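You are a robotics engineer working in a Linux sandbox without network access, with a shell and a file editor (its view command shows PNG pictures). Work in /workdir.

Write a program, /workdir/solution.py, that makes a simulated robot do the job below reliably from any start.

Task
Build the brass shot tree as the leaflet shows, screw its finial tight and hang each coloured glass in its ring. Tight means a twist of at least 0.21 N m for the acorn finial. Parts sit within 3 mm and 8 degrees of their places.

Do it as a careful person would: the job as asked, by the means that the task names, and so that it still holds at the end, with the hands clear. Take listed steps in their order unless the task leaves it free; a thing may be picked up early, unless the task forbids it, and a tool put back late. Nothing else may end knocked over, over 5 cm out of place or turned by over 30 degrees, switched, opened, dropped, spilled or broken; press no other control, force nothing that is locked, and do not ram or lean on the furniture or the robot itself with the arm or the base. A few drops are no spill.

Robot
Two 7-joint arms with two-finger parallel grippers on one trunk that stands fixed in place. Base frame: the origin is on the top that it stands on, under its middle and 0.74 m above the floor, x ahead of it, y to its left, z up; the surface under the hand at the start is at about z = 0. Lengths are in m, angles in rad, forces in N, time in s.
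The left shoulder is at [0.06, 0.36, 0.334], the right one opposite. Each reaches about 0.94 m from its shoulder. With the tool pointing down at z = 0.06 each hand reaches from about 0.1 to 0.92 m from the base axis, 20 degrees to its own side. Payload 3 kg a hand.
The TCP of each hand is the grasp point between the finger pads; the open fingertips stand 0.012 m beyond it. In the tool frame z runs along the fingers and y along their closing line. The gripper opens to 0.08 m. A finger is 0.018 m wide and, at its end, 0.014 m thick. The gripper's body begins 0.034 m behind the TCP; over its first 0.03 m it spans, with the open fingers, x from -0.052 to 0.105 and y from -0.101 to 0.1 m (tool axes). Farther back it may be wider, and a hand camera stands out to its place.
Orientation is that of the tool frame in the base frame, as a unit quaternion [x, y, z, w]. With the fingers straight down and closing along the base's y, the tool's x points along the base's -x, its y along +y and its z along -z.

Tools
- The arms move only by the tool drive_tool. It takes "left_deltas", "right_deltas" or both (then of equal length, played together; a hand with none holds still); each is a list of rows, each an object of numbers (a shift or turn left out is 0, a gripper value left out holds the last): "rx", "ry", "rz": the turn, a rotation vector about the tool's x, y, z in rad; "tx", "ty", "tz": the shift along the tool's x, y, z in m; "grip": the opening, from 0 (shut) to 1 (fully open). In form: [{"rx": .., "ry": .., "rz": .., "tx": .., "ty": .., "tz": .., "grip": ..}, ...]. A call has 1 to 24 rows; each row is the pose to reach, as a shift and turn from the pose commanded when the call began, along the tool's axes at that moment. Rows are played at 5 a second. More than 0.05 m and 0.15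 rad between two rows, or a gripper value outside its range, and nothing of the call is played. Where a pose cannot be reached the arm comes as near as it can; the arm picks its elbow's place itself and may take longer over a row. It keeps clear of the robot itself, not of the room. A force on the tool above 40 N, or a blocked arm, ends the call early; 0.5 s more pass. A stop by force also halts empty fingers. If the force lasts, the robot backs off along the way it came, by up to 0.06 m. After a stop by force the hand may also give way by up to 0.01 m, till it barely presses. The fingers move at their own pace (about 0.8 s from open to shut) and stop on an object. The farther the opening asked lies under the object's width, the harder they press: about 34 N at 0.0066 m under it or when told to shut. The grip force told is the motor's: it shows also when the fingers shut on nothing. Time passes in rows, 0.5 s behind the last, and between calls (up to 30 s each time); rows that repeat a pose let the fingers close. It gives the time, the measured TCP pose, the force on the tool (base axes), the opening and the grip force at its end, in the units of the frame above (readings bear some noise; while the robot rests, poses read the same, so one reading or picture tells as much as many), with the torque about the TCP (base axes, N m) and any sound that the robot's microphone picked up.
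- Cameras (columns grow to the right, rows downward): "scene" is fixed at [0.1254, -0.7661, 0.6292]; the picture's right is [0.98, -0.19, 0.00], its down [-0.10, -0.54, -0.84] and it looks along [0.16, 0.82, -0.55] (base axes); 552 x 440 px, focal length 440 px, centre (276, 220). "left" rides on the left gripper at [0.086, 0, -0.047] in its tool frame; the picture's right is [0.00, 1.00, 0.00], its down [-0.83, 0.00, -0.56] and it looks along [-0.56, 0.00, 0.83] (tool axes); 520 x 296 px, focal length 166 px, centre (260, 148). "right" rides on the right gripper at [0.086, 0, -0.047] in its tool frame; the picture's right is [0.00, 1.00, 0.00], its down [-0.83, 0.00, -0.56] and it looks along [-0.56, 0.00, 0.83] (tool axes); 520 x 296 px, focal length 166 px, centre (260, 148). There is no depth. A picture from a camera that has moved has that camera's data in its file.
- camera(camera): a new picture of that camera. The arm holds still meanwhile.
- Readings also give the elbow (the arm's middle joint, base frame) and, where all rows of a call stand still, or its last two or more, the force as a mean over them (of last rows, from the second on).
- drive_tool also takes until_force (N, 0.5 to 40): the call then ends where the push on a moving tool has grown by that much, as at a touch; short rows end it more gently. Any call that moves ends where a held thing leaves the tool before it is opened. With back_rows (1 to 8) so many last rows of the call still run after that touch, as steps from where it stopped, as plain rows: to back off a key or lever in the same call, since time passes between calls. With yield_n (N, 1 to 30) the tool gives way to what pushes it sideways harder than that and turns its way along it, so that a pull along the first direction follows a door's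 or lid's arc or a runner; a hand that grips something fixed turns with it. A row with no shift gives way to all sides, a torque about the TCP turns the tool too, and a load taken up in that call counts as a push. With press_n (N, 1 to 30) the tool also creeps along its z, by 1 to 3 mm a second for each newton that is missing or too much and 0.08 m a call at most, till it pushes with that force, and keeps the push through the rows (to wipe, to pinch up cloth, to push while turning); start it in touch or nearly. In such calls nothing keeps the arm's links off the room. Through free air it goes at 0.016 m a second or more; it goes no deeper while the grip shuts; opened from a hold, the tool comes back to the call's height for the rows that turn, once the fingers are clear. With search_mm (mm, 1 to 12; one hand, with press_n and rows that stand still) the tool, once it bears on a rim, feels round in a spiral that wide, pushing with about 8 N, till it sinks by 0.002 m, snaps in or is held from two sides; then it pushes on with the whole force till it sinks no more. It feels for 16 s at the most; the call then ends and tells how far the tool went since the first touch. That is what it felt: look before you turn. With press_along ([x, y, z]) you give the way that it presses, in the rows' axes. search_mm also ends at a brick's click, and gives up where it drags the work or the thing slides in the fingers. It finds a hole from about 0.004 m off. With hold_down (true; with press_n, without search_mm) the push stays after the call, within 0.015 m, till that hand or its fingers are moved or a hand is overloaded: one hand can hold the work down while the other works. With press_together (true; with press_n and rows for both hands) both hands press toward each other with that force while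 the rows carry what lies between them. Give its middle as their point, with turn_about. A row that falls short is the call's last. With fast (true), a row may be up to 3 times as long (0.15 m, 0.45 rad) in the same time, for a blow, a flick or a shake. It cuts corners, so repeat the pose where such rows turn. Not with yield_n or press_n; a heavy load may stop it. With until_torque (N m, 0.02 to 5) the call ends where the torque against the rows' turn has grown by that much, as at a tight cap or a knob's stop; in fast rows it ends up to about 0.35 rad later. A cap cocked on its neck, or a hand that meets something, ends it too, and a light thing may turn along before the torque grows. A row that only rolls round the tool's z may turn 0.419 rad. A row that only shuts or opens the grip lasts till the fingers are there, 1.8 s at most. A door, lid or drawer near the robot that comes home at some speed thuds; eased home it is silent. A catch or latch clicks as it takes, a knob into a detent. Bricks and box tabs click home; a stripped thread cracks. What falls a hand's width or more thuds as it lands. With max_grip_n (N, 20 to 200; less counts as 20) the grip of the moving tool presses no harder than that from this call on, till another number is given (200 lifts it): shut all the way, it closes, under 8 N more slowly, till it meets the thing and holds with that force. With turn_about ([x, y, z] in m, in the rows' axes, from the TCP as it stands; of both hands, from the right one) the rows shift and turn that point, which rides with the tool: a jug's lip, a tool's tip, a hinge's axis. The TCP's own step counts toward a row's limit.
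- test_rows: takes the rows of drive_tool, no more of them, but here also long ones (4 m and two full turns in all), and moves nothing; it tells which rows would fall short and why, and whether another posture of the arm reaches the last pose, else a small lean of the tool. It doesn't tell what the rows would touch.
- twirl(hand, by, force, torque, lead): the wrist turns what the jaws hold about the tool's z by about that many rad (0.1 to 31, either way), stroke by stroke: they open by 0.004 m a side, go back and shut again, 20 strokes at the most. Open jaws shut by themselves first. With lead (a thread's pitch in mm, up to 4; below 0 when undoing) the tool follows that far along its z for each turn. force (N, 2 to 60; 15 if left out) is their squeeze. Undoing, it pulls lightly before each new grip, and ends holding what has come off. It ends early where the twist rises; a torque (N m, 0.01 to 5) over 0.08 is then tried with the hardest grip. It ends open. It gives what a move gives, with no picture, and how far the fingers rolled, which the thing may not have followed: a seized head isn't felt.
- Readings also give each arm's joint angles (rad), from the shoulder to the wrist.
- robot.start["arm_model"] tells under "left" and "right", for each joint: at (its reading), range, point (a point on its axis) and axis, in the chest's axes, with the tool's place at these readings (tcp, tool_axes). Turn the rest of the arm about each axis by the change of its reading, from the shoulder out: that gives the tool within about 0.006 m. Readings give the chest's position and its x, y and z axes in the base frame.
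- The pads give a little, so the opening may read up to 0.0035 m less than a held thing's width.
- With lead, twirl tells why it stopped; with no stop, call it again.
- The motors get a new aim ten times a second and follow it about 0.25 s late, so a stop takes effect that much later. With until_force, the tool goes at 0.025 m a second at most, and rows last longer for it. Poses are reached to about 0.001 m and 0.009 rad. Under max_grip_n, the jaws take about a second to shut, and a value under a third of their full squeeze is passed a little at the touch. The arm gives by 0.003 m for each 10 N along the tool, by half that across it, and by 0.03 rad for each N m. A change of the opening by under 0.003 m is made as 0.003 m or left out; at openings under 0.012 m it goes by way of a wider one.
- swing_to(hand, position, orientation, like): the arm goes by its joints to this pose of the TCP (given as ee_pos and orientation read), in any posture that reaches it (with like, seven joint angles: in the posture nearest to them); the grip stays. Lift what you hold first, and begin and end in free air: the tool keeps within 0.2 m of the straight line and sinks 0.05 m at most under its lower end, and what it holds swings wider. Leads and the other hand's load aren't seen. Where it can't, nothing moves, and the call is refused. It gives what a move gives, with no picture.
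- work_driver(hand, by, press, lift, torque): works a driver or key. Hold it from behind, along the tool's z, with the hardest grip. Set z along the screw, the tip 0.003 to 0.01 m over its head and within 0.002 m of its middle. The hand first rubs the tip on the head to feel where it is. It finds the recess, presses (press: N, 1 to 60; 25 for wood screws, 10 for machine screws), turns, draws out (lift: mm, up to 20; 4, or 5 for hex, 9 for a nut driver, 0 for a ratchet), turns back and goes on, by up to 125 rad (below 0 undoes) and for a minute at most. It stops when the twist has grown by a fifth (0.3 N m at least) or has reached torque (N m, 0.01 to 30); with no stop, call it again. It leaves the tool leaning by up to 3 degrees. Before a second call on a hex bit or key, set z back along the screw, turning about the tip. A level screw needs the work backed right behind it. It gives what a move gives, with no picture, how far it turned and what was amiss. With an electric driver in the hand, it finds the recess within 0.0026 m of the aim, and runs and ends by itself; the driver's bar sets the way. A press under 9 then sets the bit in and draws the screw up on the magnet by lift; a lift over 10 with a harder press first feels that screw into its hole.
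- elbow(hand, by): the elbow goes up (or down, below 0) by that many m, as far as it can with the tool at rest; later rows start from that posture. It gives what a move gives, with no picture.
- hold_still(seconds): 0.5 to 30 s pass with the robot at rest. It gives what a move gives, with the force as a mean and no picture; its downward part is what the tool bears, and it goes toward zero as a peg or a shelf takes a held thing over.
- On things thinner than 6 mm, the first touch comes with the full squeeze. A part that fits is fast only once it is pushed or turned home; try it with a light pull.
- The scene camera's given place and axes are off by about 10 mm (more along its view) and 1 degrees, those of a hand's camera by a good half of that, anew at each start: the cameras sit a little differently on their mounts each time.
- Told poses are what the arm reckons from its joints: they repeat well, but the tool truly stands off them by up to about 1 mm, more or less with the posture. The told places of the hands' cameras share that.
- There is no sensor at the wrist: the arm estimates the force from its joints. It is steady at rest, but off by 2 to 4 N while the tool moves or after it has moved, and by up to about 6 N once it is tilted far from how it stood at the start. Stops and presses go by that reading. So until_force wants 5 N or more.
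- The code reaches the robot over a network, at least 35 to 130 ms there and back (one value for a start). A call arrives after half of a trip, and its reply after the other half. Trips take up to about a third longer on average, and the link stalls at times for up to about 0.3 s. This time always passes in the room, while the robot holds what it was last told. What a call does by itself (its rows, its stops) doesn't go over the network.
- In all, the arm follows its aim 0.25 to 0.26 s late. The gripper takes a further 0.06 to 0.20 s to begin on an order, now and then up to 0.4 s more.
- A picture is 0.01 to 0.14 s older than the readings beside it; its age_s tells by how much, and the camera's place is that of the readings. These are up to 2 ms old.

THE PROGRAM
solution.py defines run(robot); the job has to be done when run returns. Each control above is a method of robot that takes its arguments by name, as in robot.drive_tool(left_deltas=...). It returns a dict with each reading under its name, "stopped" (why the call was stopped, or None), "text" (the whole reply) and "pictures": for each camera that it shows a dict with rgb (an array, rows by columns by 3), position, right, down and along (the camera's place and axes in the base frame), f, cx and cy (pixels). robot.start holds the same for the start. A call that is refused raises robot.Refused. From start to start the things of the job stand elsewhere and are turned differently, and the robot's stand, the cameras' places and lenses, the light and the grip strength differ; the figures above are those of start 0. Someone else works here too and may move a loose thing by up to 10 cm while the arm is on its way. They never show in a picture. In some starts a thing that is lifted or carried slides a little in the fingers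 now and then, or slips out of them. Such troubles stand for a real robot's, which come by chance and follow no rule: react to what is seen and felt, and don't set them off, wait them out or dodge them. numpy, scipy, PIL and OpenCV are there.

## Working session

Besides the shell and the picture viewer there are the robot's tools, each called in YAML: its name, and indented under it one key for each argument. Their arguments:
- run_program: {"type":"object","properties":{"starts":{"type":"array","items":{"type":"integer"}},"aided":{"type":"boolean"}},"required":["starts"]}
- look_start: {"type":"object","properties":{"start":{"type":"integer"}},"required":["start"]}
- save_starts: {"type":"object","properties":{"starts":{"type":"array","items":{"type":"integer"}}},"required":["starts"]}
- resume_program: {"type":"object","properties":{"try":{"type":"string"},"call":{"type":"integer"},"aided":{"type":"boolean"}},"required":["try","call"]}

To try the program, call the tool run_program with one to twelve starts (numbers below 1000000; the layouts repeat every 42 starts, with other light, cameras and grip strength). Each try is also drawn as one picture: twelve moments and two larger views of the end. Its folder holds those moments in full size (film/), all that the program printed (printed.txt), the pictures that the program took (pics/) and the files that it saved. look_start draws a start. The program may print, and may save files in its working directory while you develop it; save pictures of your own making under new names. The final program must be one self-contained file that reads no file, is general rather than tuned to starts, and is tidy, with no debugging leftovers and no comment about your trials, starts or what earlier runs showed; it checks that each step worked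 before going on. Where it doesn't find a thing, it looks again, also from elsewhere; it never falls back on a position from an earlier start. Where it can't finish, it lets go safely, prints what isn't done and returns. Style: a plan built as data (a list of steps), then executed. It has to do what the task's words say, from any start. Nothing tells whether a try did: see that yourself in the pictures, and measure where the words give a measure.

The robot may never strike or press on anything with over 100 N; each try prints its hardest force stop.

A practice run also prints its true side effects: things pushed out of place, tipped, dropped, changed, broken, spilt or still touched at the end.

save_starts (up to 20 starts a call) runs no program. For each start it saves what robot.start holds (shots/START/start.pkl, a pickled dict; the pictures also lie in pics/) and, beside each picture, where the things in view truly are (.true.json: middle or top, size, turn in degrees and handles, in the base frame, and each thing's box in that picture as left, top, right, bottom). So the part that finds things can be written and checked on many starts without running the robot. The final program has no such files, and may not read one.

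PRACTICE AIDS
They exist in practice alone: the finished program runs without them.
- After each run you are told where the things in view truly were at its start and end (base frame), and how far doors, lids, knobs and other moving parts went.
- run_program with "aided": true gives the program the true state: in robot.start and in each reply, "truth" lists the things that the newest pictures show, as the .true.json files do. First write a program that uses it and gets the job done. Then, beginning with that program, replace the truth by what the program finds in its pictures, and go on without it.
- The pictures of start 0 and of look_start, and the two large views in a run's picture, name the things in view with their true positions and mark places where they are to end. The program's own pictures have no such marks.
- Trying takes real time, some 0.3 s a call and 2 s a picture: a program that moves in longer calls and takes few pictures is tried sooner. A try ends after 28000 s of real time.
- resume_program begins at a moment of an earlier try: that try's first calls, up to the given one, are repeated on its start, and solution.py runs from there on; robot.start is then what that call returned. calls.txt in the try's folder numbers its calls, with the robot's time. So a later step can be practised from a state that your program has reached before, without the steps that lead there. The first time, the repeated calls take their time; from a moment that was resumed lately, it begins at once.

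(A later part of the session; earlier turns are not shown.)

run_program:
  starts: [288,299,310,321,332,343]

```text
start 288: the program ran to its end; ended at 1043 s after 578 calls; force stops 0; side effects: none; picture: runs/068_start288/film.png
truly, at the start (base frame, m): tree stand middle [0.317, 0.0, 0.108], turned -11.0 degrees; long tree arm middle [0.364, 0.131, 0.009], turned -1.0 degrees; spacer sleeve middle [0.327, -0.326, 0.023], turned -9.0 degrees; green shooter glass middle [0.128, -0.073, 0.029], turned 137.0 degrees; green shooter glass middle [0.206, -0.158, 0.029], turned -14.0 degrees; medium tree arm middle [0.335, 0.231, 0.009], turned -12.0 degrees; spacer sleeve middle [0.178, -0.223, 0.023], turned -102.0 degrees; orange shooter glass middle [0.338, -0.25, 0.029], turned 93.0 degrees; orange shooter glass middle [0.457, -0.091, 0.029], turned 56.0 degrees; short tree arm middle [0.258, 0.367, 0.009], turned 150.0 degrees; blue shooter glass middle [0.086, -0.206, 0.029], turned 2.0 degrees; blue shooter glass middle [0.389, -0.177, 0.029], turned -79.0 degrees; acorn finial middle [0.17, 0.084, 0.012], turned 50.0 degrees; shot tree leaflet middle [0.609, -0.126, 0.133], turned -90.0 degrees; red dasher bottle middle [0.415, -0.425, 0.05], turned -90.0 degrees; small rye bottle middle [0.44, -0.515, 0.07], turned -90.0 degrees
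truly, at the end (base frame, m): tree stand middle [0.317, 0.0, 0.108], turned -11.0 degrees; long tree arm middle [0.317, 0.0, 0.067], turned -7.0 degrees; spacer sleeve middle [0.317, 0.0, 0.163], turned -16.0 degrees; green shooter glass middle [0.193, 0.015, 0.056], turned -51.0 degrees; green shooter glass middle [0.442, -0.016, 0.056], turned 115.0 degrees; medium tree arm middle [0.317, 0.0, 0.131], turned -129.0 degrees; orange shooter glass middle [0.255, -0.075, 0.12], turned -156.0 degrees; orange shooter glass middle [0.379, 0.075, 0.12], turned 107.0 degrees; short tree arm middle [0.317, 0.0, 0.195], turned 112.0 degrees; blue shooter glass middle [0.343, -0.064, 0.184], turned -96.0 degrees; blue shooter glass middle [0.293, 0.062, 0.184], turned -42.0 degrees; acorn finial middle [0.317, 0.0, 0.225], turned -29.0 degrees; absinthe glass middle [0.37, 0.645, 0.053], turned -90.0 degrees; copper stirring spoon middle [0.187, -0.777, 0.021], turned -90.0 degrees; bar board middle [0.33, -0.78, 0.022], turned -90.0 degrees; spoon holder middle [0.187, -0.77, 0.013], turned -90.0 degrees
The tree is built, its finial is tight and the six glasses hang in their rings.

start 299: the program ran to its end; ended at 1086 s after 534 calls; force stops 0; side effects: none; picture: runs/068_start299/film.png
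truly, at the start (base frame, m): tree stand middle [0.318, 0.074, 0.108], turned 89.0 degrees; long tree arm middle [0.523, 0.252, 0.009], turned -25.0 degrees; spacer sleeve middle [0.463, 0.139, 0.023], turned -102.0 degrees; green shooter glass middle [0.174, 0.008, 0.029], turned 37.0 degrees; green shooter glass middle [0.419, -0.043, 0.029], turned 4.0 degrees; medium tree arm middle [0.315, 0.471, 0.009], turned 11.0 degrees; spacer sleeve middle [0.13, 0.226, 0.023], turned -113.0 degrees; orange shooter glass middle [0.502, -0.003, 0.029], turned 137.0 degrees; orange shooter glass middle [0.371, -0.127, 0.029], turned -35.0 degrees; short tree arm middle [0.325, 0.38, 0.009], turned 0.0 degrees; blue shooter glass middle [0.468, -0.178, 0.029], turned -7.0 degrees; blue shooter glass middle [0.269, -0.147, 0.029], turned -11.0 degrees; acorn finial middle [0.23, 0.205, 0.012], turned 124.0 degrees; shot tree leaflet middle [0.674, -0.06, 0.133], turned -90.0 degrees; absinthe glass middle [0.42, 0.645, 0.053], turned -90.0 degrees; pewter saucer middle [0.31, 0.645, 0.007], turned -90.0 degrees
truly, at the end (base frame, m): tree stand middle [0.318, 0.074, 0.108], turned 89.0 degrees; long tree arm middle [0.318, 0.074, 0.067], turned 149.0 degrees; spacer sleeve middle [0.318, 0.074, 0.099], turned -178.0 degrees; green shooter glass middle [0.209, 0.14, 0.056], turned 85.0 degrees; green shooter glass middle [0.425, 0.01, 0.056], turned 92.0 degrees; medium tree arm middle [0.318, 0.074, 0.131], turned 29.0 degrees; spacer sleeve middle [0.317, 0.074, 0.163], turned -54.0 degrees; orange shooter glass middle [0.233, 0.028, 0.12], turned -61.0 degrees; orange shooter glass middle [0.404, 0.12, 0.12], turned 69.0 degrees; short tree arm middle [0.318,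 0.074, 0.195], turned -90.0 degrees; blue shooter glass middle [0.318, 0.141, 0.184], turned 53.0 degrees; blue shooter glass middle [0.319, 0.005, 0.184], turned 19.0 degrees; acorn finial middle [0.318, 0.074, 0.225], turned -63.0 degrees; absinthe glass middle [0.42, 0.745, 0.053], turned -90.0 degrees; copper stirring spoon middle [0.237, -0.677, 0.021], turned -90.0 degrees; absinthe glass middle [0.42, 0.645, 0.053], turned -90.0 degrees
The tree is built, its finial is tight and the six glasses hang in their rings.

start 310: the program ran to its end; ended at 1093 s after 588 calls; force stops 0; side effects: none; picture: runs/068_start310/film.png
truly, at the start (base frame, m): tree stand middle [0.373, 0.065, 0.108], turned 90.0 degrees; long tree arm middle [0.417, 0.207, 0.009], turned -2.0 degrees; spacer sleeve middle [0.359, -0.089, 0.023], turned 9.0 degrees; green shooter glass middle [0.43, -0.146, 0.029], turned -31.0 degrees; green shooter glass middle [0.169, -0.18, 0.029], turned -164.0 degrees; medium tree arm middle [0.382, 0.287, 0.009], turned 1.0 degrees; spacer sleeve middle [0.488, -0.012, 0.023], turned -124.0 degrees; orange shooter glass middle [0.508, 0.081, 0.029], turned 158.0 degrees; orange shooter glass middle [0.299, -0.229, 0.029], turned 15.0 degrees; short tree arm middle [0.365, 0.463, 0.009], turned -55.0 degrees; blue shooter glass middle [0.287, -0.082, 0.029], turned -156.0 degrees; blue shooter glass middle [0.095, -0.008, 0.029], turned 70.0 degrees; acorn finial middle [0.155, 0.214, 0.012], turned 81.0 degrees; shot tree leaflet middle [0.659, -0.059, 0.133], turned -90.0 degrees; absinthe glass middle [0.42, 0.645, 0.053], turned -90.0 degrees; red dasher bottle middle [0.465, -0.325, 0.05], turned -90.0 degrees
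truly, at the end (base frame, m): tree stand middle [0.29, 0.043, 0.108], turned 93.0 degrees; long tree arm middle [0.29, 0.043, 0.067], turned -27.0 degrees; spacer sleeve middle [0.29, 0.043, 0.099], turned 71.0 degrees; green shooter glass middle [0.403, -0.015, 0.056], turned 33.0 degrees; green shooter glass middle [0.178, 0.1, 0.056], turned -86.0 degrees; medium tree arm middle [0.29, 0.043, 0.131], turned 32.0 degrees; spacer sleeve middle [0.29, 0.043, 0.163], turned -59.0 degrees; orange shooter glass middle [0.371, 0.095, 0.12], turned 145.0 degrees; orange shooter glass middle [0.207, -0.01, 0.12], turned 123.0 degrees; short tree arm middle [0.29, 0.043, 0.195], turned -88.0 degrees; blue shooter glass middle [0.287, 0.111, 0.184], turned -34.0 degrees; blue shooter glass middle [0.293, -0.025, 0.184], turned 85.0 degrees; acorn finial middle [0.29, 0.043, 0.225], turned -82.0 degrees; absinthe glass middle [0.42, 0.745, 0.053], turned -90.0 degrees; copper stirring spoon middle [0.237, -0.677, 0.021], turned -90.0 degrees; slotted spoon middle [0.212, 0.677, 0.016], turned -90.0 degrees
find the parts: the stand was not seen clearly
The tree is built, its finial is tight and the six glasses hang in their rings.

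start 321: the program ran to its end; ended at 1425 s after 685 calls; force stops 1, the hardest at 78 N; side effects: none; picture: runs/068_start321/film.png
truly, at the start (base frame, m): tree stand middle [0.343, 0.047, 0.108], turned -86.0 degrees; long tree arm middle [0.361, 0.177, 0.009], turned -3.0 degrees; spacer sleeve middle [0.106, 0.232, 0.023], turned -171.0 degrees; green shooter glass middle [0.254, -0.133, 0.029], turned -25.0 degrees; green shooter glass middle [0.073, -0.233, 0.029], turned 96.0 degrees; medium tree arm middle [0.344, 0.259, 0.009], turned 0.0 degrees; spacer sleeve middle [0.192, -0.285, 0.023], turned 43.0 degrees; orange shooter glass middle [0.369, -0.239, 0.029], turned -138.0 degrees; orange shooter glass middle [0.148, -0.119, 0.029], turned 180.0 degrees; short tree arm middle [0.33, 0.386, 0.009], turned -141.0 degrees; blue shooter glass middle [0.192, 0.028, 0.029], turned 99.0 degrees; blue shooter glass middle [0.367, -0.094, 0.029], turned 162.0 degrees; acorn finial middle [0.496, -0.072, 0.012], turned 30.0 degrees; small rye bottle middle [0.49, -0.465, 0.07], turned -90.0 degrees; red dasher bottle middle [0.465, -0.375, 0.05], turned -90.0 degrees; shot tree leaflet middle [0.649, -0.032, 0.133], turned -92.0 degrees
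truly, at the end (base frame, m): tree stand middle [0.343, 0.046, 0.108], turned -86.0 degrees; long tree arm middle [0.343, 0.046, 0.067], turned -26.0 degrees; green shooter glass middle [0.456, -0.009, 0.056], turned 84.0 degrees; green shooter glass middle [0.229, 0.102, 0.056], turned -68.0 degrees; medium tree arm middle [0.343, 0.046, 0.131], turned 36.0 degrees; spacer sleeve middle [0.342, 0.046, 0.163], turned -73.0 degrees; orange shooter glass middle [0.263, -0.01, 0.12], turned -43.0 degrees; orange shooter glass middle [0.422, 0.104, 0.12], turned -9.0 degrees; short tree arm middle [0.343, 0.047, 0.195], turned -84.0 degrees; blue shooter glass middle [0.35, -0.022, 0.184], turned 44.0 degrees; blue shooter glass middle [0.336, 0.115, 0.184], turned -89.0 degrees; acorn finial middle [0.343, 0.046, 0.225], turned -32.0 degrees; copper stirring spoon middle [0.237, -0.727, 0.021], turned -90.0 degrees; absinthe glass middle [0.42, 0.695, 0.053], turned -90.0 degrees; spoon holder middle [0.237, -0.72, 0.013], turned -90.0 degrees; pewter saucer middle [0.31, 0.695, 0.007], turned -90.0 degrees
thread the sleeve: the sleeve sat badly in the fingers
hang the green glass: the right arm fell short
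hang the green glass: there is no way to take the green glass
hang the green glass: the left hand met something
hang the green glass: the green glass sat badly in the fingers
The tree is built, its finial is tight and the six glasses hang in their rings.

start 332: the program ran to its end; ended at 980 s after 505 calls; force stops 0; side effects: none; picture: runs/068_start332/film.png
truly, at the start (base frame, m): tree stand middle [0.35, 0.115, 0.108], turned 107.0 degrees; long tree arm middle [0.529, 0.111, 0.009], turned 90.0 degrees; spacer sleeve middle [0.473, 0.21, 0.023], turned 162.0 degrees; green shooter glass middle [0.318, -0.207, 0.029], turned -115.0 degrees; green shooter glass middle [0.271, -0.099, 0.029], turned -42.0 degrees; medium tree arm middle [0.312, 0.317, 0.009], turned 0.0 degrees; spacer sleeve middle [0.416, -0.005, 0.023], turned -91.0 degrees; orange shooter glass middle [0.216, -0.178, 0.029], turned 172.0 degrees; orange shooter glass middle [0.37, -0.08, 0.029], turned 23.0 degrees; short tree arm middle [0.51, 0.39, 0.009], turned 175.0 degrees; blue shooter glass middle [0.456, -0.102, 0.029], turned 168.0 degrees; blue shooter glass middle [0.446, -0.249, 0.029], turned -163.0 degrees; acorn finial middle [0.202, 0.077, 0.012], turned -169.0 degrees; shot tree leaflet middle [0.674, -0.06, 0.133], turned -90.0 degrees; red dasher bottle middle [0.465, -0.325, 0.05], turned -90.0 degrees; mist pump middle [0.36, -0.335, 0.057], turned -90.0 degrees
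truly, at the end (base frame, m): tree stand middle [0.35, 0.115, 0.108], turned 107.0 degrees; long tree arm middle [0.35, 0.115, 0.067], turned -13.0 degrees; spacer sleeve middle [0.351, 0.114, 0.163], turned 133.0 degrees; green shooter glass middle [0.227, 0.143, 0.056], turned -23.0 degrees; green shooter glass middle [0.472, 0.087, 0.056], turned 49.0 degrees; medium tree arm middle [0.35, 0.115, 0.131], turned 47.0 degrees; spacer sleeve middle [0.35, 0.115, 0.099], turned -74.0 degrees; orange shooter glass middle [0.283, 0.043, 0.12], turned -21.0 degrees; orange shooter glass middle [0.418, 0.185, 0.12], turned 84.0 degrees; short tree arm middle [0.35, 0.115, 0.195], turned 106.0 degrees; blue shooter glass middle [0.332, 0.18, 0.184], turned -162.0 degrees; blue shooter glass middle [0.369, 0.049, 0.184], turned 77.0 degrees; acorn finial middle [0.35, 0.115, 0.225], turned 12.0 degrees; copper stirring spoon middle [0.237, -0.677, 0.021], turned -90.0 degrees; absinthe glass middle [0.42, 0.645, 0.053], turned -90.0 degrees; spoon holder middle [0.237, -0.67, 0.013], turned -90.0 degrees
The tree is built, its finial is tight and the six glasses hang in their rings.

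start 343: the program ran to its end; ended at 1215 s after 634 calls; force stops 0; side effects: none; picture: runs/068_start343/film.png
truly, at the start (base frame, m): tree stand middle [0.287, -0.028, 0.108], turned -92.0 degrees; long tree arm middle [0.332, 0.09, 0.009], turned 180.0 degrees; green shooter glass middle [0.458, -0.026, 0.029], turned 93.0 degrees; green shooter glass middle [0.276, -0.257, 0.029], turned -168.0 degrees; medium tree arm middle [0.287, 0.231, 0.009], turned -10.0 degrees; spacer sleeve middle [0.334, -0.166, 0.023], turned 43.0 degrees; orange shooter glass middle [0.363, -0.343, 0.029], turned -172.0 degrees; orange shooter glass middle [0.415, -0.223, 0.029], turned -14.0 degrees; short tree arm middle [0.262, 0.364, 0.009], turned -156.0 degrees; blue shooter glass middle [0.201, -0.223, 0.029], turned -73.0 degrees; blue shooter glass middle [0.46, -0.121, 0.029], turned -132.0 degrees; acorn finial middle [0.142, -0.097, 0.012], turned 151.0 degrees; shot tree leaflet middle [0.619, -0.147, 0.133], turned -90.0 degrees; red dasher bottle middle [0.415, -0.425, 0.05], turned -90.0 degrees; small rye bottle middle [0.44, -0.515, 0.07], turned -90.0 degrees; mist pump middle [0.31, -0.435, 0.057], turned -90.0 degrees
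truly, at the end (base frame, m): tree stand middle [0.287, -0.028, 0.108], turned -92.0 degrees; long tree arm middle [0.287, -0.028, 0.067], turned -90.0 degrees; spacer sleeve middle [0.288, -0.028, 0.163], turned 144.0 degrees; green shooter glass middle [0.287, 0.098, 0.056], turned -177.0 degrees; green shooter glass middle [0.287, -0.153, 0.056], turned 133.0 degrees; medium tree arm middle [0.287, -0.028, 0.131], turned -32.0 degrees; spacer sleeve middle [0.287, -0.028, 0.099], turned -25.0 degrees; orange shooter glass middle [0.371, -0.08, 0.12], turned 50.0 degrees; orange shooter glass middle [0.204, 0.023, 0.12], turned -136.0 degrees; short tree arm middle [0.288, -0.028, 0.195], turned -149.0 degrees; blue shooter glass middle [0.346, 0.007, 0.184], turned -133.0 degrees; blue shooter glass middle [0.229, -0.063, 0.184], turned 94.0 degrees; acorn finial middle [0.287, -0.028, 0.225], turned -105.0 degrees; absinthe glass middle [0.37, 0.645, 0.053], turned -90.0 degrees; copper stirring spoon middle [0.187, -0.777, 0.021], turned -90.0 degrees; bar board middle [0.33, -0.78, 0.022], turned -90.0 degrees
thread the long arm: the long arm slipped out of the left hand
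set_on the finial: the finial does not go on
The tree is built, its finial is tight and the six glasses hang in their rings.
```

```bash
cd /workdir/runs/068_start321; cat printed.txt; grep -n -i -E "stop|short|force" calls.txt | cut -c1-260 | head -20; wc -l calls.txt; ls pics | wc -l
```

```text
thread the sleeve: the sleeve sat badly in the fingers
hang the green glass: the right arm fell short
hang the green glass: there is no way to take the green glass
hang the green glass: the left hand met something
hang the green glass: the green glass sat badly in the fingers
The tree is built, its finial is tight and the six glasses hang in their rings.
673 calls.txt
230
```

View /workdir/runs/068_start321/film.png

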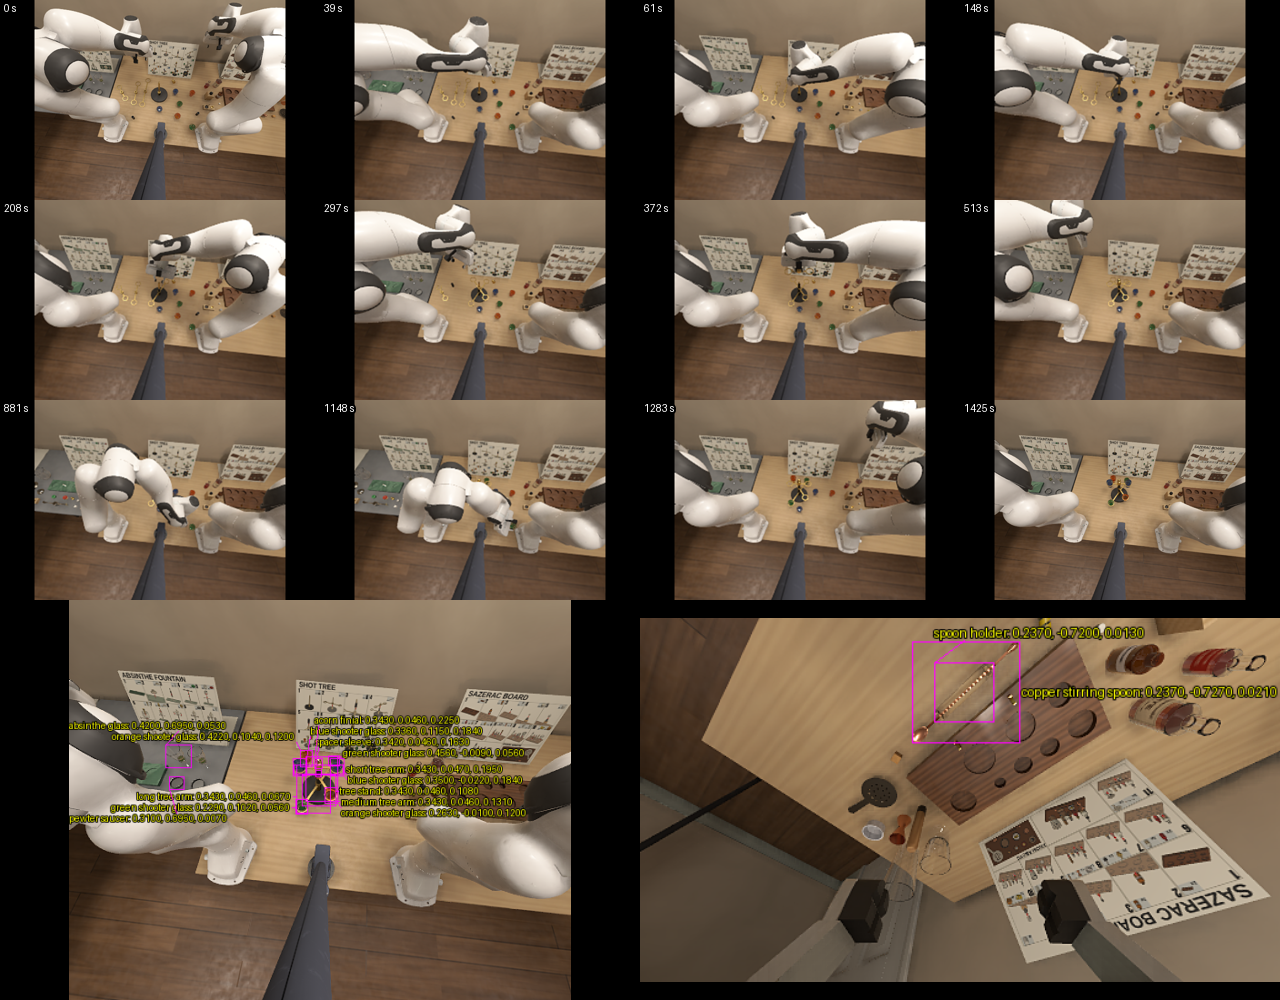

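```bash
cd /workdir/runs/068_start321; ls; head -5 calls.txt | cut -c1-200; awk '{ if ($0 ~ /./) print }' calls.txt | sed -n '380,560p' | cut -c1-110 | awk 'NR%1==0' | head -190
```

```text
calls.txt
film
film.png
pics
printed.txt
solution.py
1 1.3 s drive_tool
2 2.4 s drive_tool
3 5.3 s swing_to
4 7.0 s swing_to
5 7.1 s camera
380 886.3 s drive_tool
381 888.3 s drive_tool
382 891.1 s swing_to
383 891.2 s test_rows
384 891.2 s camera
385 893.6 s drive_tool
386 896.8 s drive_tool
387 897.7 s drive_tool
388 898.9 s drive_tool
389 898.9 s camera
390 900.9 s drive_tool
391 906.9 s swing_to
392 906.9 s test_rows
393 913.8 s swing_to
394 915.7 s swing_to
395 917.5 s swing_to
396 917.5 s test_rows
397 923.9 s swing_to
398 926.1 s swing_to
399 927.8 s swing_to
400 929.5 s swing_to
401 930.6 s swing_to
402 931.6 s swing_to
403 933.1 s swing_to
404 934.7 s swing_to
405 940.2 s swing_to
406 940.2 s test_rows
407 946.8 s swing_to
408 949.7 s swing_to
409 952.6 s swing_to
410 954.8 s swing_to
411 954.8 s test_rows
412 956.0 s drive_tool
413 957.7 s drive_tool
414 957.8 s camera
415 961.5 s drive_tool
416 965.5 s drive_tool
417 966.4 s drive_tool
418 967.2 s drive_tool
419 968.3 s drive_tool
420 969.5 s drive_tool
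421 972.0 s drive_tool
422 980.8 s swing_to
423 982.9 s swing_to
424 985.0 s swing_to
425 987.0 s swing_to
426 988.9 s swing_to
427 990.6 s swing_to
428 990.7 s test_rows
429 997.7 s swing_to
430 999.7 s swing_to
431 1001.8 s swing_to
432 1003.9 s swing_to
433 1003.9 s test_rows
434 1011.1 s swing_to
435 1014.2 s swing_to
436 1016.4 s swing_to
437 1018.5 s swing_to
438 1018.6 s test_rows
439 1024.4 s swing_to
440 1026.7 s swing_to
441 1028.6 s swing_to
442 1030.6 s swing_to
443 1033.4 s swing_to
444 1033.5 s test_rows
445 1038.7 s swing_to
446 1041.0 s swing_to
447 1042.6 s swing_to
448 1044.2 s swing_to
449 1045.4 s swing_to
450 1046.4 s swing_to
451 1047.8 s swing_to
452 1049.3 s swing_to
453 1055.9 s swing_to
454 1057.9 s swing_to
455 1060.0 s swing_to
456 1062.0 s swing_to
457 1062.1 s test_rows
458 1068.9 s swing_to
459 1070.8 s swing_to
460 1073.3 s swing_to
461 1076.3 s swing_to
462 1078.5 s swing_to
463 1078.5 s test_rows
464 1084.3 s swing_to
465 1086.6 s swing_to
466 1089.6 s swing_to
467 1091.9 s swing_to
468 1091.9 s test_rows
469 1098.0 s swing_to
470 1100.4 s swing_to
471 1100.5 s test_rows
472 1106.2 s swing_to
473 1108.3 s swing_to
474 1110.4 s swing_to
475 1112.4 s swing_to
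476 1112.5 s test_rows
477 1124.6 s swing_to
478 1126.8 s swing_to
479 1128.8 s swing_to
480 1131.0 s swing_to
481 1133.0 s swing_to
482 1133.0 s test_rows
483 1134.0 s drive_tool
484 1135.7 s drive_tool
485 1135.8 s camera
486 1139.4 s drive_tool
487 1143.2 s drive_tool
488 1144.7 s drive_tool
489 1144.8 s camera
490 1145.6 s drive_tool
491 1146.3 s drive_tool
492 1148.0 s drive_tool
493 1148.8 s drive_tool
494 1149.9 s drive_tool
495 1151.1 s drive_tool
496 1153.6 s drive_tool
497 1157.3 s swing_to
498 1159.7 s swing_to
499 1159.8 s test_rows
500 1159.8 s camera
501 1162.4 s drive_tool
502 1165.3 s drive_tool
503 1167.3 s swing_to
504 1167.4 s test_rows
505 1167.5 s camera
506 1170.5 s drive_tool
507 1173.7 s drive_tool
508 1174.8 s drive_tool
509 1176.0 s drive_tool
510 1176.0 s camera
511 1178.8 s drive_tool
512 1185.7 s swing_to
513 1189.2 s swing_to
514 1191.2 s swing_to
515 1193.2 s swing_to
516 1193.2 s test_rows
517 1194.2 s drive_tool
518 1199.5 s drive_tool
519 1205.7 s drive_tool
520 1208.2 s drive_tool
521 1208.3 s camera
522 1211.7 s drive_tool
523 1211.8 s camera
524 1212.6 s drive_tool
525 1213.3 s drive_tool
526 1214.8 s drive_tool
527 1215.8 s drive_tool
528 1216.7 s drive_tool
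529 1218.7 s drive_tool
530 1220.7 s swing_to
531 1222.5 s swing_to
532 1222.5 s test_rows
533 1222.6 s camera
534 1225.0 s drive_tool
535 1225.0 s camera
536 1226.2 s drive_tool
537 1227.0 s drive_tool
538 1228.2 s drive_tool
539 1231.5 s drive_tool
540 1232.5 s drive_tool
541 1233.8 s drive_tool
542 1233.9 s camera
543 1235.9 s drive_tool
544 1243.7 s swing_to
545 1243.7 s test_rows
546 1244.5 s drive_tool
547 1246.5 s drive_tool
548 1246.5 s camera
549 1250.1 s drive_tool
550 1250.2 s camera
551 1251.0 s drive_tool
552 1251.8 s drive_tool
553 1253.5 s drive_tool
554 1254.4 s drive_tool
555 1255.4 s drive_tool
556 1257.3 s drive_tool
557 1259.7 s swing_to
558 1261.9 s swing_to
559 1262.0 s test_rows
560 1262.0 s camera
```

```bash
cd /workdir/dev/src; cat h_bench.py e_hand.py
```

```text
# ------------------------------------------------------------------ the bench

class Bench:
    """The hands, what is known of the things about them, and the ways that follow from it."""

    def __init__(self, robot):
        readings = dict(robot.start)
        self.hands = [Hand(robot, name, readings) for name in HANDS]
        shoulders = [hand.chain.shoulder for hand in self.hands]
        self.trunk = trunk_balls(shoulders)
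        self.things, self.stand = [], None
        self.leaflets, self.clutter, self.wall = np.zeros((0, 4)), np.zeros((0, 4)), 0.8
        self.spots = np.zeros((0, 3))          # open table
        self.hemmed_in = set()                 # things round which room is being made
        self.setbacks = 0                      # in the step at hand; with more of them the hands dare more
        self.dice = np.random.default_rng(0)
        self.berths = {}
        for hand, side in zip(self.hands, (1, -1)):
            pose = Pose(hand.chain.shoulder + [0.2, 0.38 * side, 0.06], tool_axes(side * rad(40)))
            self.berths[hand] = reachable_ways([Way(pose)], hand, Space(self.trunk, self.wall))[0]
        feet = padded(np.concatenate([segment(at_height(p, 0.), at_height(p, 0.14), 0.02) for p in shoulders]), 0.097)
        for hand, berth in self.berths.items():
            parked = hand.chain.bulk(berth.posture) + [0., 0., 0., 0.006]
            self.other(hand).bounds = np.concatenate([self.other(hand).bounds, feet, parked])

    def other(self, hand):
        return self.hands[hand is self.hands[0]]

    def besides(self, *things):
        """The other things whose places are known."""
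        return [thing for thing in self.things if not thing.lost and thing not in things]

    @property
    def tree(self):
        """The stand and what is on it."""
        return [self.stand] + [thing for thing in self.besides(self.stand) if thing.placed]

    @property
    def give(self):
        return GIVE * (self.setbacks > 1)

    @property
    def paring(self):
        return np.interp(self.setbacks, [2, 7], [0., PARING])

    def space(self, things, give=0.):
        clutter = self.clutter - [0., 0., 0., self.paring]
        balls = np.concatenate([self.trunk, self.leaflets, clutter, *(thing.balls() for thing in things)])
        return Space(balls - [0., 0., 0., max(give, self.give)], self.wall)

    def swing(self, way):
        hand = way.hand
        hand.rise()
        space = self.space(self.besides(hand.thing))
        space.balls = np.concatenate([space.balls, hand.bounds[:1], self.other(hand).balls()])
        hand.travel(way.corners()[-1], way.posture, space)

    def park(self, hand):
        if np.linalg.norm(hand.pose.p - self.berths[hand].corners()[-1].p) > 0.02:
            self.swing(self.berths[hand])

    def enter(self, plan):
        """Brings a hand, with the other one aside, to the entry of the way that plan() gives; tells that way.

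        Where the robot can't follow a way, it plans again."""
        for way in islice(iter(plan, None), 10):
            with suppress(FellShort):
                self.park(self.other(way.hand))
                self.swing(way)
                if way.goal.p[2] < SAFE_Z - 0.02:
                    way.hand.rehearse(way)
                return way
            way.hand.refused.append(way)
        return None

    def best(self, ways, things, hands=None):
        return next(best_ways(ways, self.hands if hands is None else hands, self.space(things)), None)

    def workable(self, thing, things, put, rough=False):
        """Yields ways to take a thing, among others, for whose grip put() has a way on; with the cost of both."""
        ways, onward = grasps(thing, rough), {}
        if rough and thing.lying and self.setbacks > 2:
            ways += pinches(thing, self.dice)
        for way in best_ways(ways, self.hands, self.space(things)):
            key = (way.hand, way.note)
            if key not in onward:
                onward[key] = put(way.hand, grip_on(thing, way.goal))
            if onward[key]:
                yield way, way.cost + onward[key].cost
            if len(onward) > (8 if any(way and way.cost < 30 for way in onward.values()) else 40):
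                return

    def choose(self, thing, put, rough):
        best, least = None, np.inf
        for way, cost in self.workable(thing, self.besides(thing), put, rough):
            if cost < least:
                best, least = way, cost
            if way.cost + 2 > least:
                break
        return best

    def blockers(self, thing, put, rough):
        """The fewest loose things that have to go before a thing can be taken."""
        spaces = {other: Space(other.balls(), np.inf) for other in self.besides(thing) if other.loose}
        ways = islice(self.workable(thing, self.besides(thing, *spaces), put, rough), 60)

        def hindering(way):
            return [other for other, room in spaces.items() if not (clear_ways([way], room) and load_fits(way, room))]

        return min((hindering(way) for way, _ in ways), key=len, default=[])

    def tree_passes(self, shift, space):
        """Whether the tree can slide by a shift, over open table and no nearer to things than is safe."""
        path, skin = segment(0 * shift, shift), np.concatenate([part.balls()[:, :3] for part in self.tree])
        room = space.load_room(path, np.tile(np.eye(3), (len(path), 1, 1)), skin)
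        rim = circle(DISC_RADIUS) + self.stand.pose.p + shift
        on_table = cKDTree(np.concatenate([self.spots, skin])[:, :2]).query(rim[:, :2])[0].max() < 0.045
        return on_table and room.min() > min(room[0] - 0.002, 0.006)

    def way_to_shift(self, ways, shift, others):
        """The best of some ways to the tree from whose goal the hand can also carry out a shift."""
        for way in best_ways(ways, self.hands, self.space(others)):
            there = replace(way, goal=way.goal.shifted(shift))
            if self.best([there], [other for other in others if not other.placed], [way.hand]):
                return way
        return None

    def way_to_lift(self, shift):
        """A way to take the bare stand by two faces of its post."""
        top = at_height(self.stand.pose.p, STUD_TOP - 0.027)
        ways = [Way(Pose(top, tool_axes(self.stand.yaw + yaw)), gap=0.04) for yaw in YAWS[::4]]
        return self.way_to_shift(ways, shift, self.besides(self.stand))

    def way_to_slide(self, arm, shift):
        """A way to take the tree by an arm: by a ring's far wall or by the glass in it, with the fingers in line."""
        reach = REACH[arm.kind]
        for side in (1, -1):
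            ring = arm.pose.carry(np.array([side * reach, 0., 0.]))
            glass = [part for part in self.tree if apart(part.pose.p, ring) < 0.01]
            x, z, gap = (reach, 0.02, 0.066) if glass else (reach + (RING_IN + RING_OUT) / 2, 0.006, 0.02)
            ways = [Way(arm.pose @ Pose(np.array([side * x, 0., z]), tool_axes(yaw, tilt)), 8 * tilt ** 2, gap)
                    for yaw, tilt in product(rad([90, -90] + [65, -65, 115, -115] * len(glass)), TILTS[:5])]
            way = self.way_to_shift(ways, shift, self.besides(arm, *glass))
            if way:
                return way
        return None

    def way_on(self, step, thing, things, hand, grip, give=0.):
        """The best way to bring a held thing to its place on the tree; its note is the thing's pose at the end."""
        place, skin, space = step.place(things), thing.skin, self.space(things, give)
        tilt = np.degrees(np.arctan2(-grip.R[0, 2], -grip.R[2, 2]))
        if -72 < tilt < -54 or (step.action == 'hang' and abs(tilt + 5) > 50):    # the camera has to see the place
            return None
        if step.action == 'hang':
            lifts, skin = [0.005], skin[skin[:, 2] > GLASS_STEP]
        else:
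            post = next(other for other in things if other.kind == 'stand')
            space.balls = space.balls[apart(space.balls, place.p) > 0.012]
            skin = skin[np.hypot(skin[:, 0], skin[:, 1]) > 0.02]
            lifts, tool = np.arange(0.001, max(HEX_TOP - 0.008 - place.p[2], 0.0025), 0.001), place @ grip.inverse()
            p, R = tool.p + np.outer(lifts, UP), np.tile(tool.R, (len(lifts), 1, 1))
            room = Space(post.balls(), np.inf).hand_room(p, R, None)
            lifts = lifts[np.minimum.accumulate(room[::-1])[::-1] >= TIGHT][:41:20]
        poses = spun(place, (0., np.pi) if thing.kind in REACH else YAWS)
        ways = [way_down(thing, grip, pose.shifted(lift * UP), 5. * k, skin)
                for (k, lift), pose in product(enumerate(lifts), poses)]
        return next(best_ways(with_drift(ways), [hand], space), None)

    def way_aside(self, thing, rest, hand, grip):
        """The best way to put a held thing down on open table: upright if it can be, else as it lay or hangs."""
        others = self.besides(thing)
        space, spots = self.space(others), self.spots
        low = space.balls[space.balls[:, 2] < 0.15]
        room = np.min([cKDTree(low[low[:, 3] == size, :2]).query(spots[:, :2])[0] - size
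                       for size in np.unique(low[:, 3])], 0)
        from_post = apart(spots, self.stand.pose.p)
        cost = (200 * (0.1 - room).clip(0) + 300 * (0.25 - from_post).clip(0) + 15 * from_post
                + 40 * abs(spots[:, 0] - 0.38) + 99 * (apart(spots, rest.middle) < 0.03))
        for other in others:
            berth = 0.27 if other in self.hemmed_in else 0.14 * other.lying
            cost += 200 * (berth - apart(spots, other.middle)).clip(0)
        dangling = Pose(np.zeros(3), tool_axes(0.)) @ grip
        attitudes = [(dangling.shifted(UP * max(0.012, -dangling.carry(thing.skin)[:, 2].min())), 120.)]
        if rest.upright or (rest.lying and thing.shape != 'finial' and not askew(grip)):
            attitudes.append((Pose(np.zeros(3)), 0.))
        if rest.lying:
            attitudes.append((Pose(resting(thing, UP, REST_TILTS[thing.shape][1]).p * UP, rest.pose.R), 40.))
        if rest.upside_down:
            attitudes.append((resting(thing, UP, np.pi), 0.))
        # on its side, it is best taken again with its top toward the middle of the table
        options = [(pose, cost[k] + extra + 6 * pose.R[1, 2] * np.sign(spots[k, 1]))
                   for k in np.argsort(cost)[:90:3] for attitude, extra in attitudes
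                   for pose in spun(attitude.shifted(spots[k] * [1, 1, 0]), YAWS[::2])]
        p, R = np.array([pose.p for pose, _ in options]), np.array([pose.R for pose, _ in options])
        overhang = cKDTree(spots[:, :2]).query((thing.skin @ R.transpose(0, 2, 1) + p[:, None])[..., :2])[0].max(1)
        options = list(compress(options, (overhang < 0.045) & (space.load_room(p, R, thing.skin) > 0.012)))
        ways = [way_down(thing, grip, pose, cost, thing.skin) for pose, cost in options + [(rest.pose, 90.)]]
        ways = [way for way in ways if way.goal.p[2] > tip_depth(np.arccos(way.goal.R[2, 2].clip(-1, 1))) - 0.002]
        return next(best_ways(ways, [hand], space), None)


# --------------------------------------------------------------------- hands

class Hand:
    """One arm: its readings and its moves, in the base frame."""

    def __init__(self, robot, name, readings):
        self.robot, self.name, self.readings = robot, name, readings
        self.chain = Chain(readings['arm_model'][name], np.array(readings['chest position']))
        self.mount = Pose(np.zeros(3))  # how its camera sits off its told place
        self.table_colour = None       # as its camera shows it
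        self.thing = None              # what it holds
        self.grip = None               # and the pose of that in the tool frame
        self.first_grip = None         # and that pose as it was taken
        self.rest = None               # and the thing as it was found
        self.width = 0.                # and the gap at which it is held
        self.caught = False            # and whether it has slipped and just hangs by an edge
        self.bounds = padded(self.chain.shoulder[None], 0.138)    # where the robot won't let it go
        self.trail = []                # the corners by which it has come in under something
        self.snags = []                # poses at which it fell short or met something
        self.refused = []              # ways that the robot could not follow

    def read(self, what):
        return np.array(self.readings[f'{self.name}_{what}'])

    @property
    def pose(self):
        return Pose(self.read('ee_pos'), Rotation.from_quat(self.read('orientation')).as_matrix())

    @property
    def gap(self):
        return float(self.read('finger_gap'))

    def call(self, control, **arguments):
        try:
            reply = getattr(self.robot, control)(**arguments)
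        except self.robot.Refused as refusal:
            raise Refusal(f'{control} was refused: {refusal}') from None
        self.readings.update(reply)
        if self.thing:
            self.thing.pose = self.pose @ self.grip
            if self.gap < 0.45 * self.width or 'left the tool' in (reply.get('stopped') or ''):
                self.slipped()
        return reply

    def hold(self, thing, grip, caught=False):
        self.thing, self.grip, self.first_grip, self.width, self.caught = thing, grip, grip, self.gap, caught

    def close_on(self, thing, gap):
        """Takes hold of a thing between the fingers; if they don't find its width, they open to the gap again."""
        grip = grip_on(thing, self.pose)
        self.jaws(0.)
        width = np.ptp(span(thing, grip))
        if (width - 0.006 if thing.upright else 0.016) < self.gap < width + 0.003:
            self.hold(thing, grip)
        else:
            self.jaws(gap)
        return self.thing is thing

    def slipped(self):
        thing, self.thing = self.thing, None
        self.jaws(0.)
        thing.lost = self.gap < 0.002
        if not thing.lost:
            self.hold(thing, self.grip.shifted(-0.02 * self.pose.R[2]), caught=True)
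        raise Trouble(f'the {thing.kind} slipped {"out of" if thing.lost else "in"} the {self.name} hand')

    def rows(self, poses, gap=None):
        rows = []
        for pose in poses:
            delta = self.pose.inverse() @ pose
            rows.append(dict(zip(('tx', 'ty', 'tz', 'rx', 'ry', 'rz'), map(float, (*delta.p, *rotvec(delta.R))))))
            if gap is not None:
                rows[-1]['grip'] = float(gap / 0.08)
        return {self.name + '_deltas': rows}

    def rehearse(self, way):
        """Asks the robot, at the entry of a way, whether the arm can follow it."""
        poses = [Pose(p, way.goal.R) for p in way.samples(20)[::-1]]
        short = re.search(r'fall short: row (\d+)', self.call('test_rows', **self.rows(poses, way.gap))['text'])
        if short:
            self.snags.append(poses[int(short[1]) - 1])
            raise FellShort(f'the {self.name} arm would fall short')

    def drive(self, *goals, step=0.035, gap=None, rest=0, **options):
        """Goes straight through the goals; tells whether nothing stopped it."""
        poses, height = [self.pose], self.pose.p[2]
        for goal in goals:
            poses += poses[-1].toward(goal, step, 0.12)
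        poses = poses[1:] + poses[-1:] * rest
        for start in range(0, len(poses), 24):
            reply = self.call('drive_tool', **self.rows(poses[start:start + 24], gap), **options)
            if 'blocked' in (reply['stopped'] or '') or ('leant on' in reply['text'] and self.pose.p[2] < height):
                self.snags.append(self.pose)
                raise Trouble(f'the {self.name} arm met something')
            if reply['stopped']:
                return False
            if np.linalg.norm(self.pose.p - poses[start:start + 24][-1].p) > 0.008:
                self.snags.append(self.pose)
                raise FellShort(f'the {self.name} arm fell short')
        return True

    def move(self, *goals, **options):
        if not self.drive(*goals, **options):
            self.snags.append(self.pose)
            raise Trouble(f'the {self.name} hand met something')

    def feel(self, goal, step=0.004):
        """Goes slowly till the goal or a touch that lasts; tells how far short it ended."""
        for force in (6., 7., 8., 8.):
            before = self.pose.p
            if self.drive(goal, step=step, until_force=force):
                break
            if force > 6 and np.linalg.norm(self.pose.p - before) < 0.002:
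                break
        return np.linalg.norm(self.pose.p - goal.p)

    def settle(self, goal):
        """Takes out what is left of a move's error."""
        for _ in range(2):
            error = self.pose.inverse() @ goal
            if np.linalg.norm(error.p) > 0.0004 or np.linalg.norm(rotvec(error.R)) > 0.01:
                self.move(goal)

    def jaws(self, gap):
        self.call('drive_tool', **self.rows([self.pose], gap))

    def twirl(self, by, force, torque, **options):
        """Turns what stands between the open fingers; tells whether the twist rose to the torque."""
        gap = self.gap
        reply = self.call('twirl', hand=self.name, by=by, force=force, torque=torque, **options)
        if self.gap < gap - 0.008:
            self.jaws(gap)
        return 'torque' in (reply['stopped'] or '')

    def release(self):
        self.thing = None
        self.jaws(min(self.gap + 0.018, 0.08))

    def rise(self):
        """Goes up by the way on which it came, as near to the swinging height as it gets."""
        while self.trail:
            self.move(self.trail.pop())
        if self.pose.p[2] < SAFE_Z - 0.01:
            with suppress(FellShort):
                self.move(self.pose.at_height(SAFE_Z))

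    def swing(self, pose, posture):
        """Tells whether the arm got there."""
        try:
            reply = self.call('swing_to', hand=self.name, position=pose.p.tolist(), like=posture.tolist(),
                              orientation=Rotation.from_matrix(pose.R).as_quat().tolist())
        except Refusal:
            return False
        if reply['stopped']:
            raise Trouble(f'the {self.name} arm was stopped in its swing: {reply["stopped"]}')
        return np.linalg.norm(self.pose.p - pose.p) < 0.01

    def travel(self, pose, posture, space):
        """Swings to a pose; where a route is refused, it takes another."""
        for attempt in range(6):
            route = next(islice(routes(self, posture, space), attempt, None), None)
            if route is None:
                break
            poses = [*map(Pose, *self.chain.forward(route)[:2])][:-1] + [pose]
            if all(map(self.swing, poses, route)):
                return
        self.snags.append(pose)
        raise FellShort(f'the {self.name} arm found no way to swing')

    def balls(self):
        """The room that the arm and hand take as they stand."""
        arm = self.chain.bulk(self.read('joint angles'))
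        hand = [(0., y, z) for y in np.linspace(-0.08, 0.08, 5) for z in (-0.06, -0.095)]
        hand += [(0.088, 0., -0.065), (-0.025, 0., -0.065), (0., 0., -0.14), (0.04, 0.045, -0.13)]
        fingers = [(0., side * (self.gap / 2 + y), z) for side in (1, -1) for y, z in ((0.007, 0.), (0.013, -0.02))]
        return np.concatenate([arm, padded(self.pose.carry(np.array(hand)), 0.045),
                               padded(self.pose.carry(np.array(fingers)), 0.017)])
```

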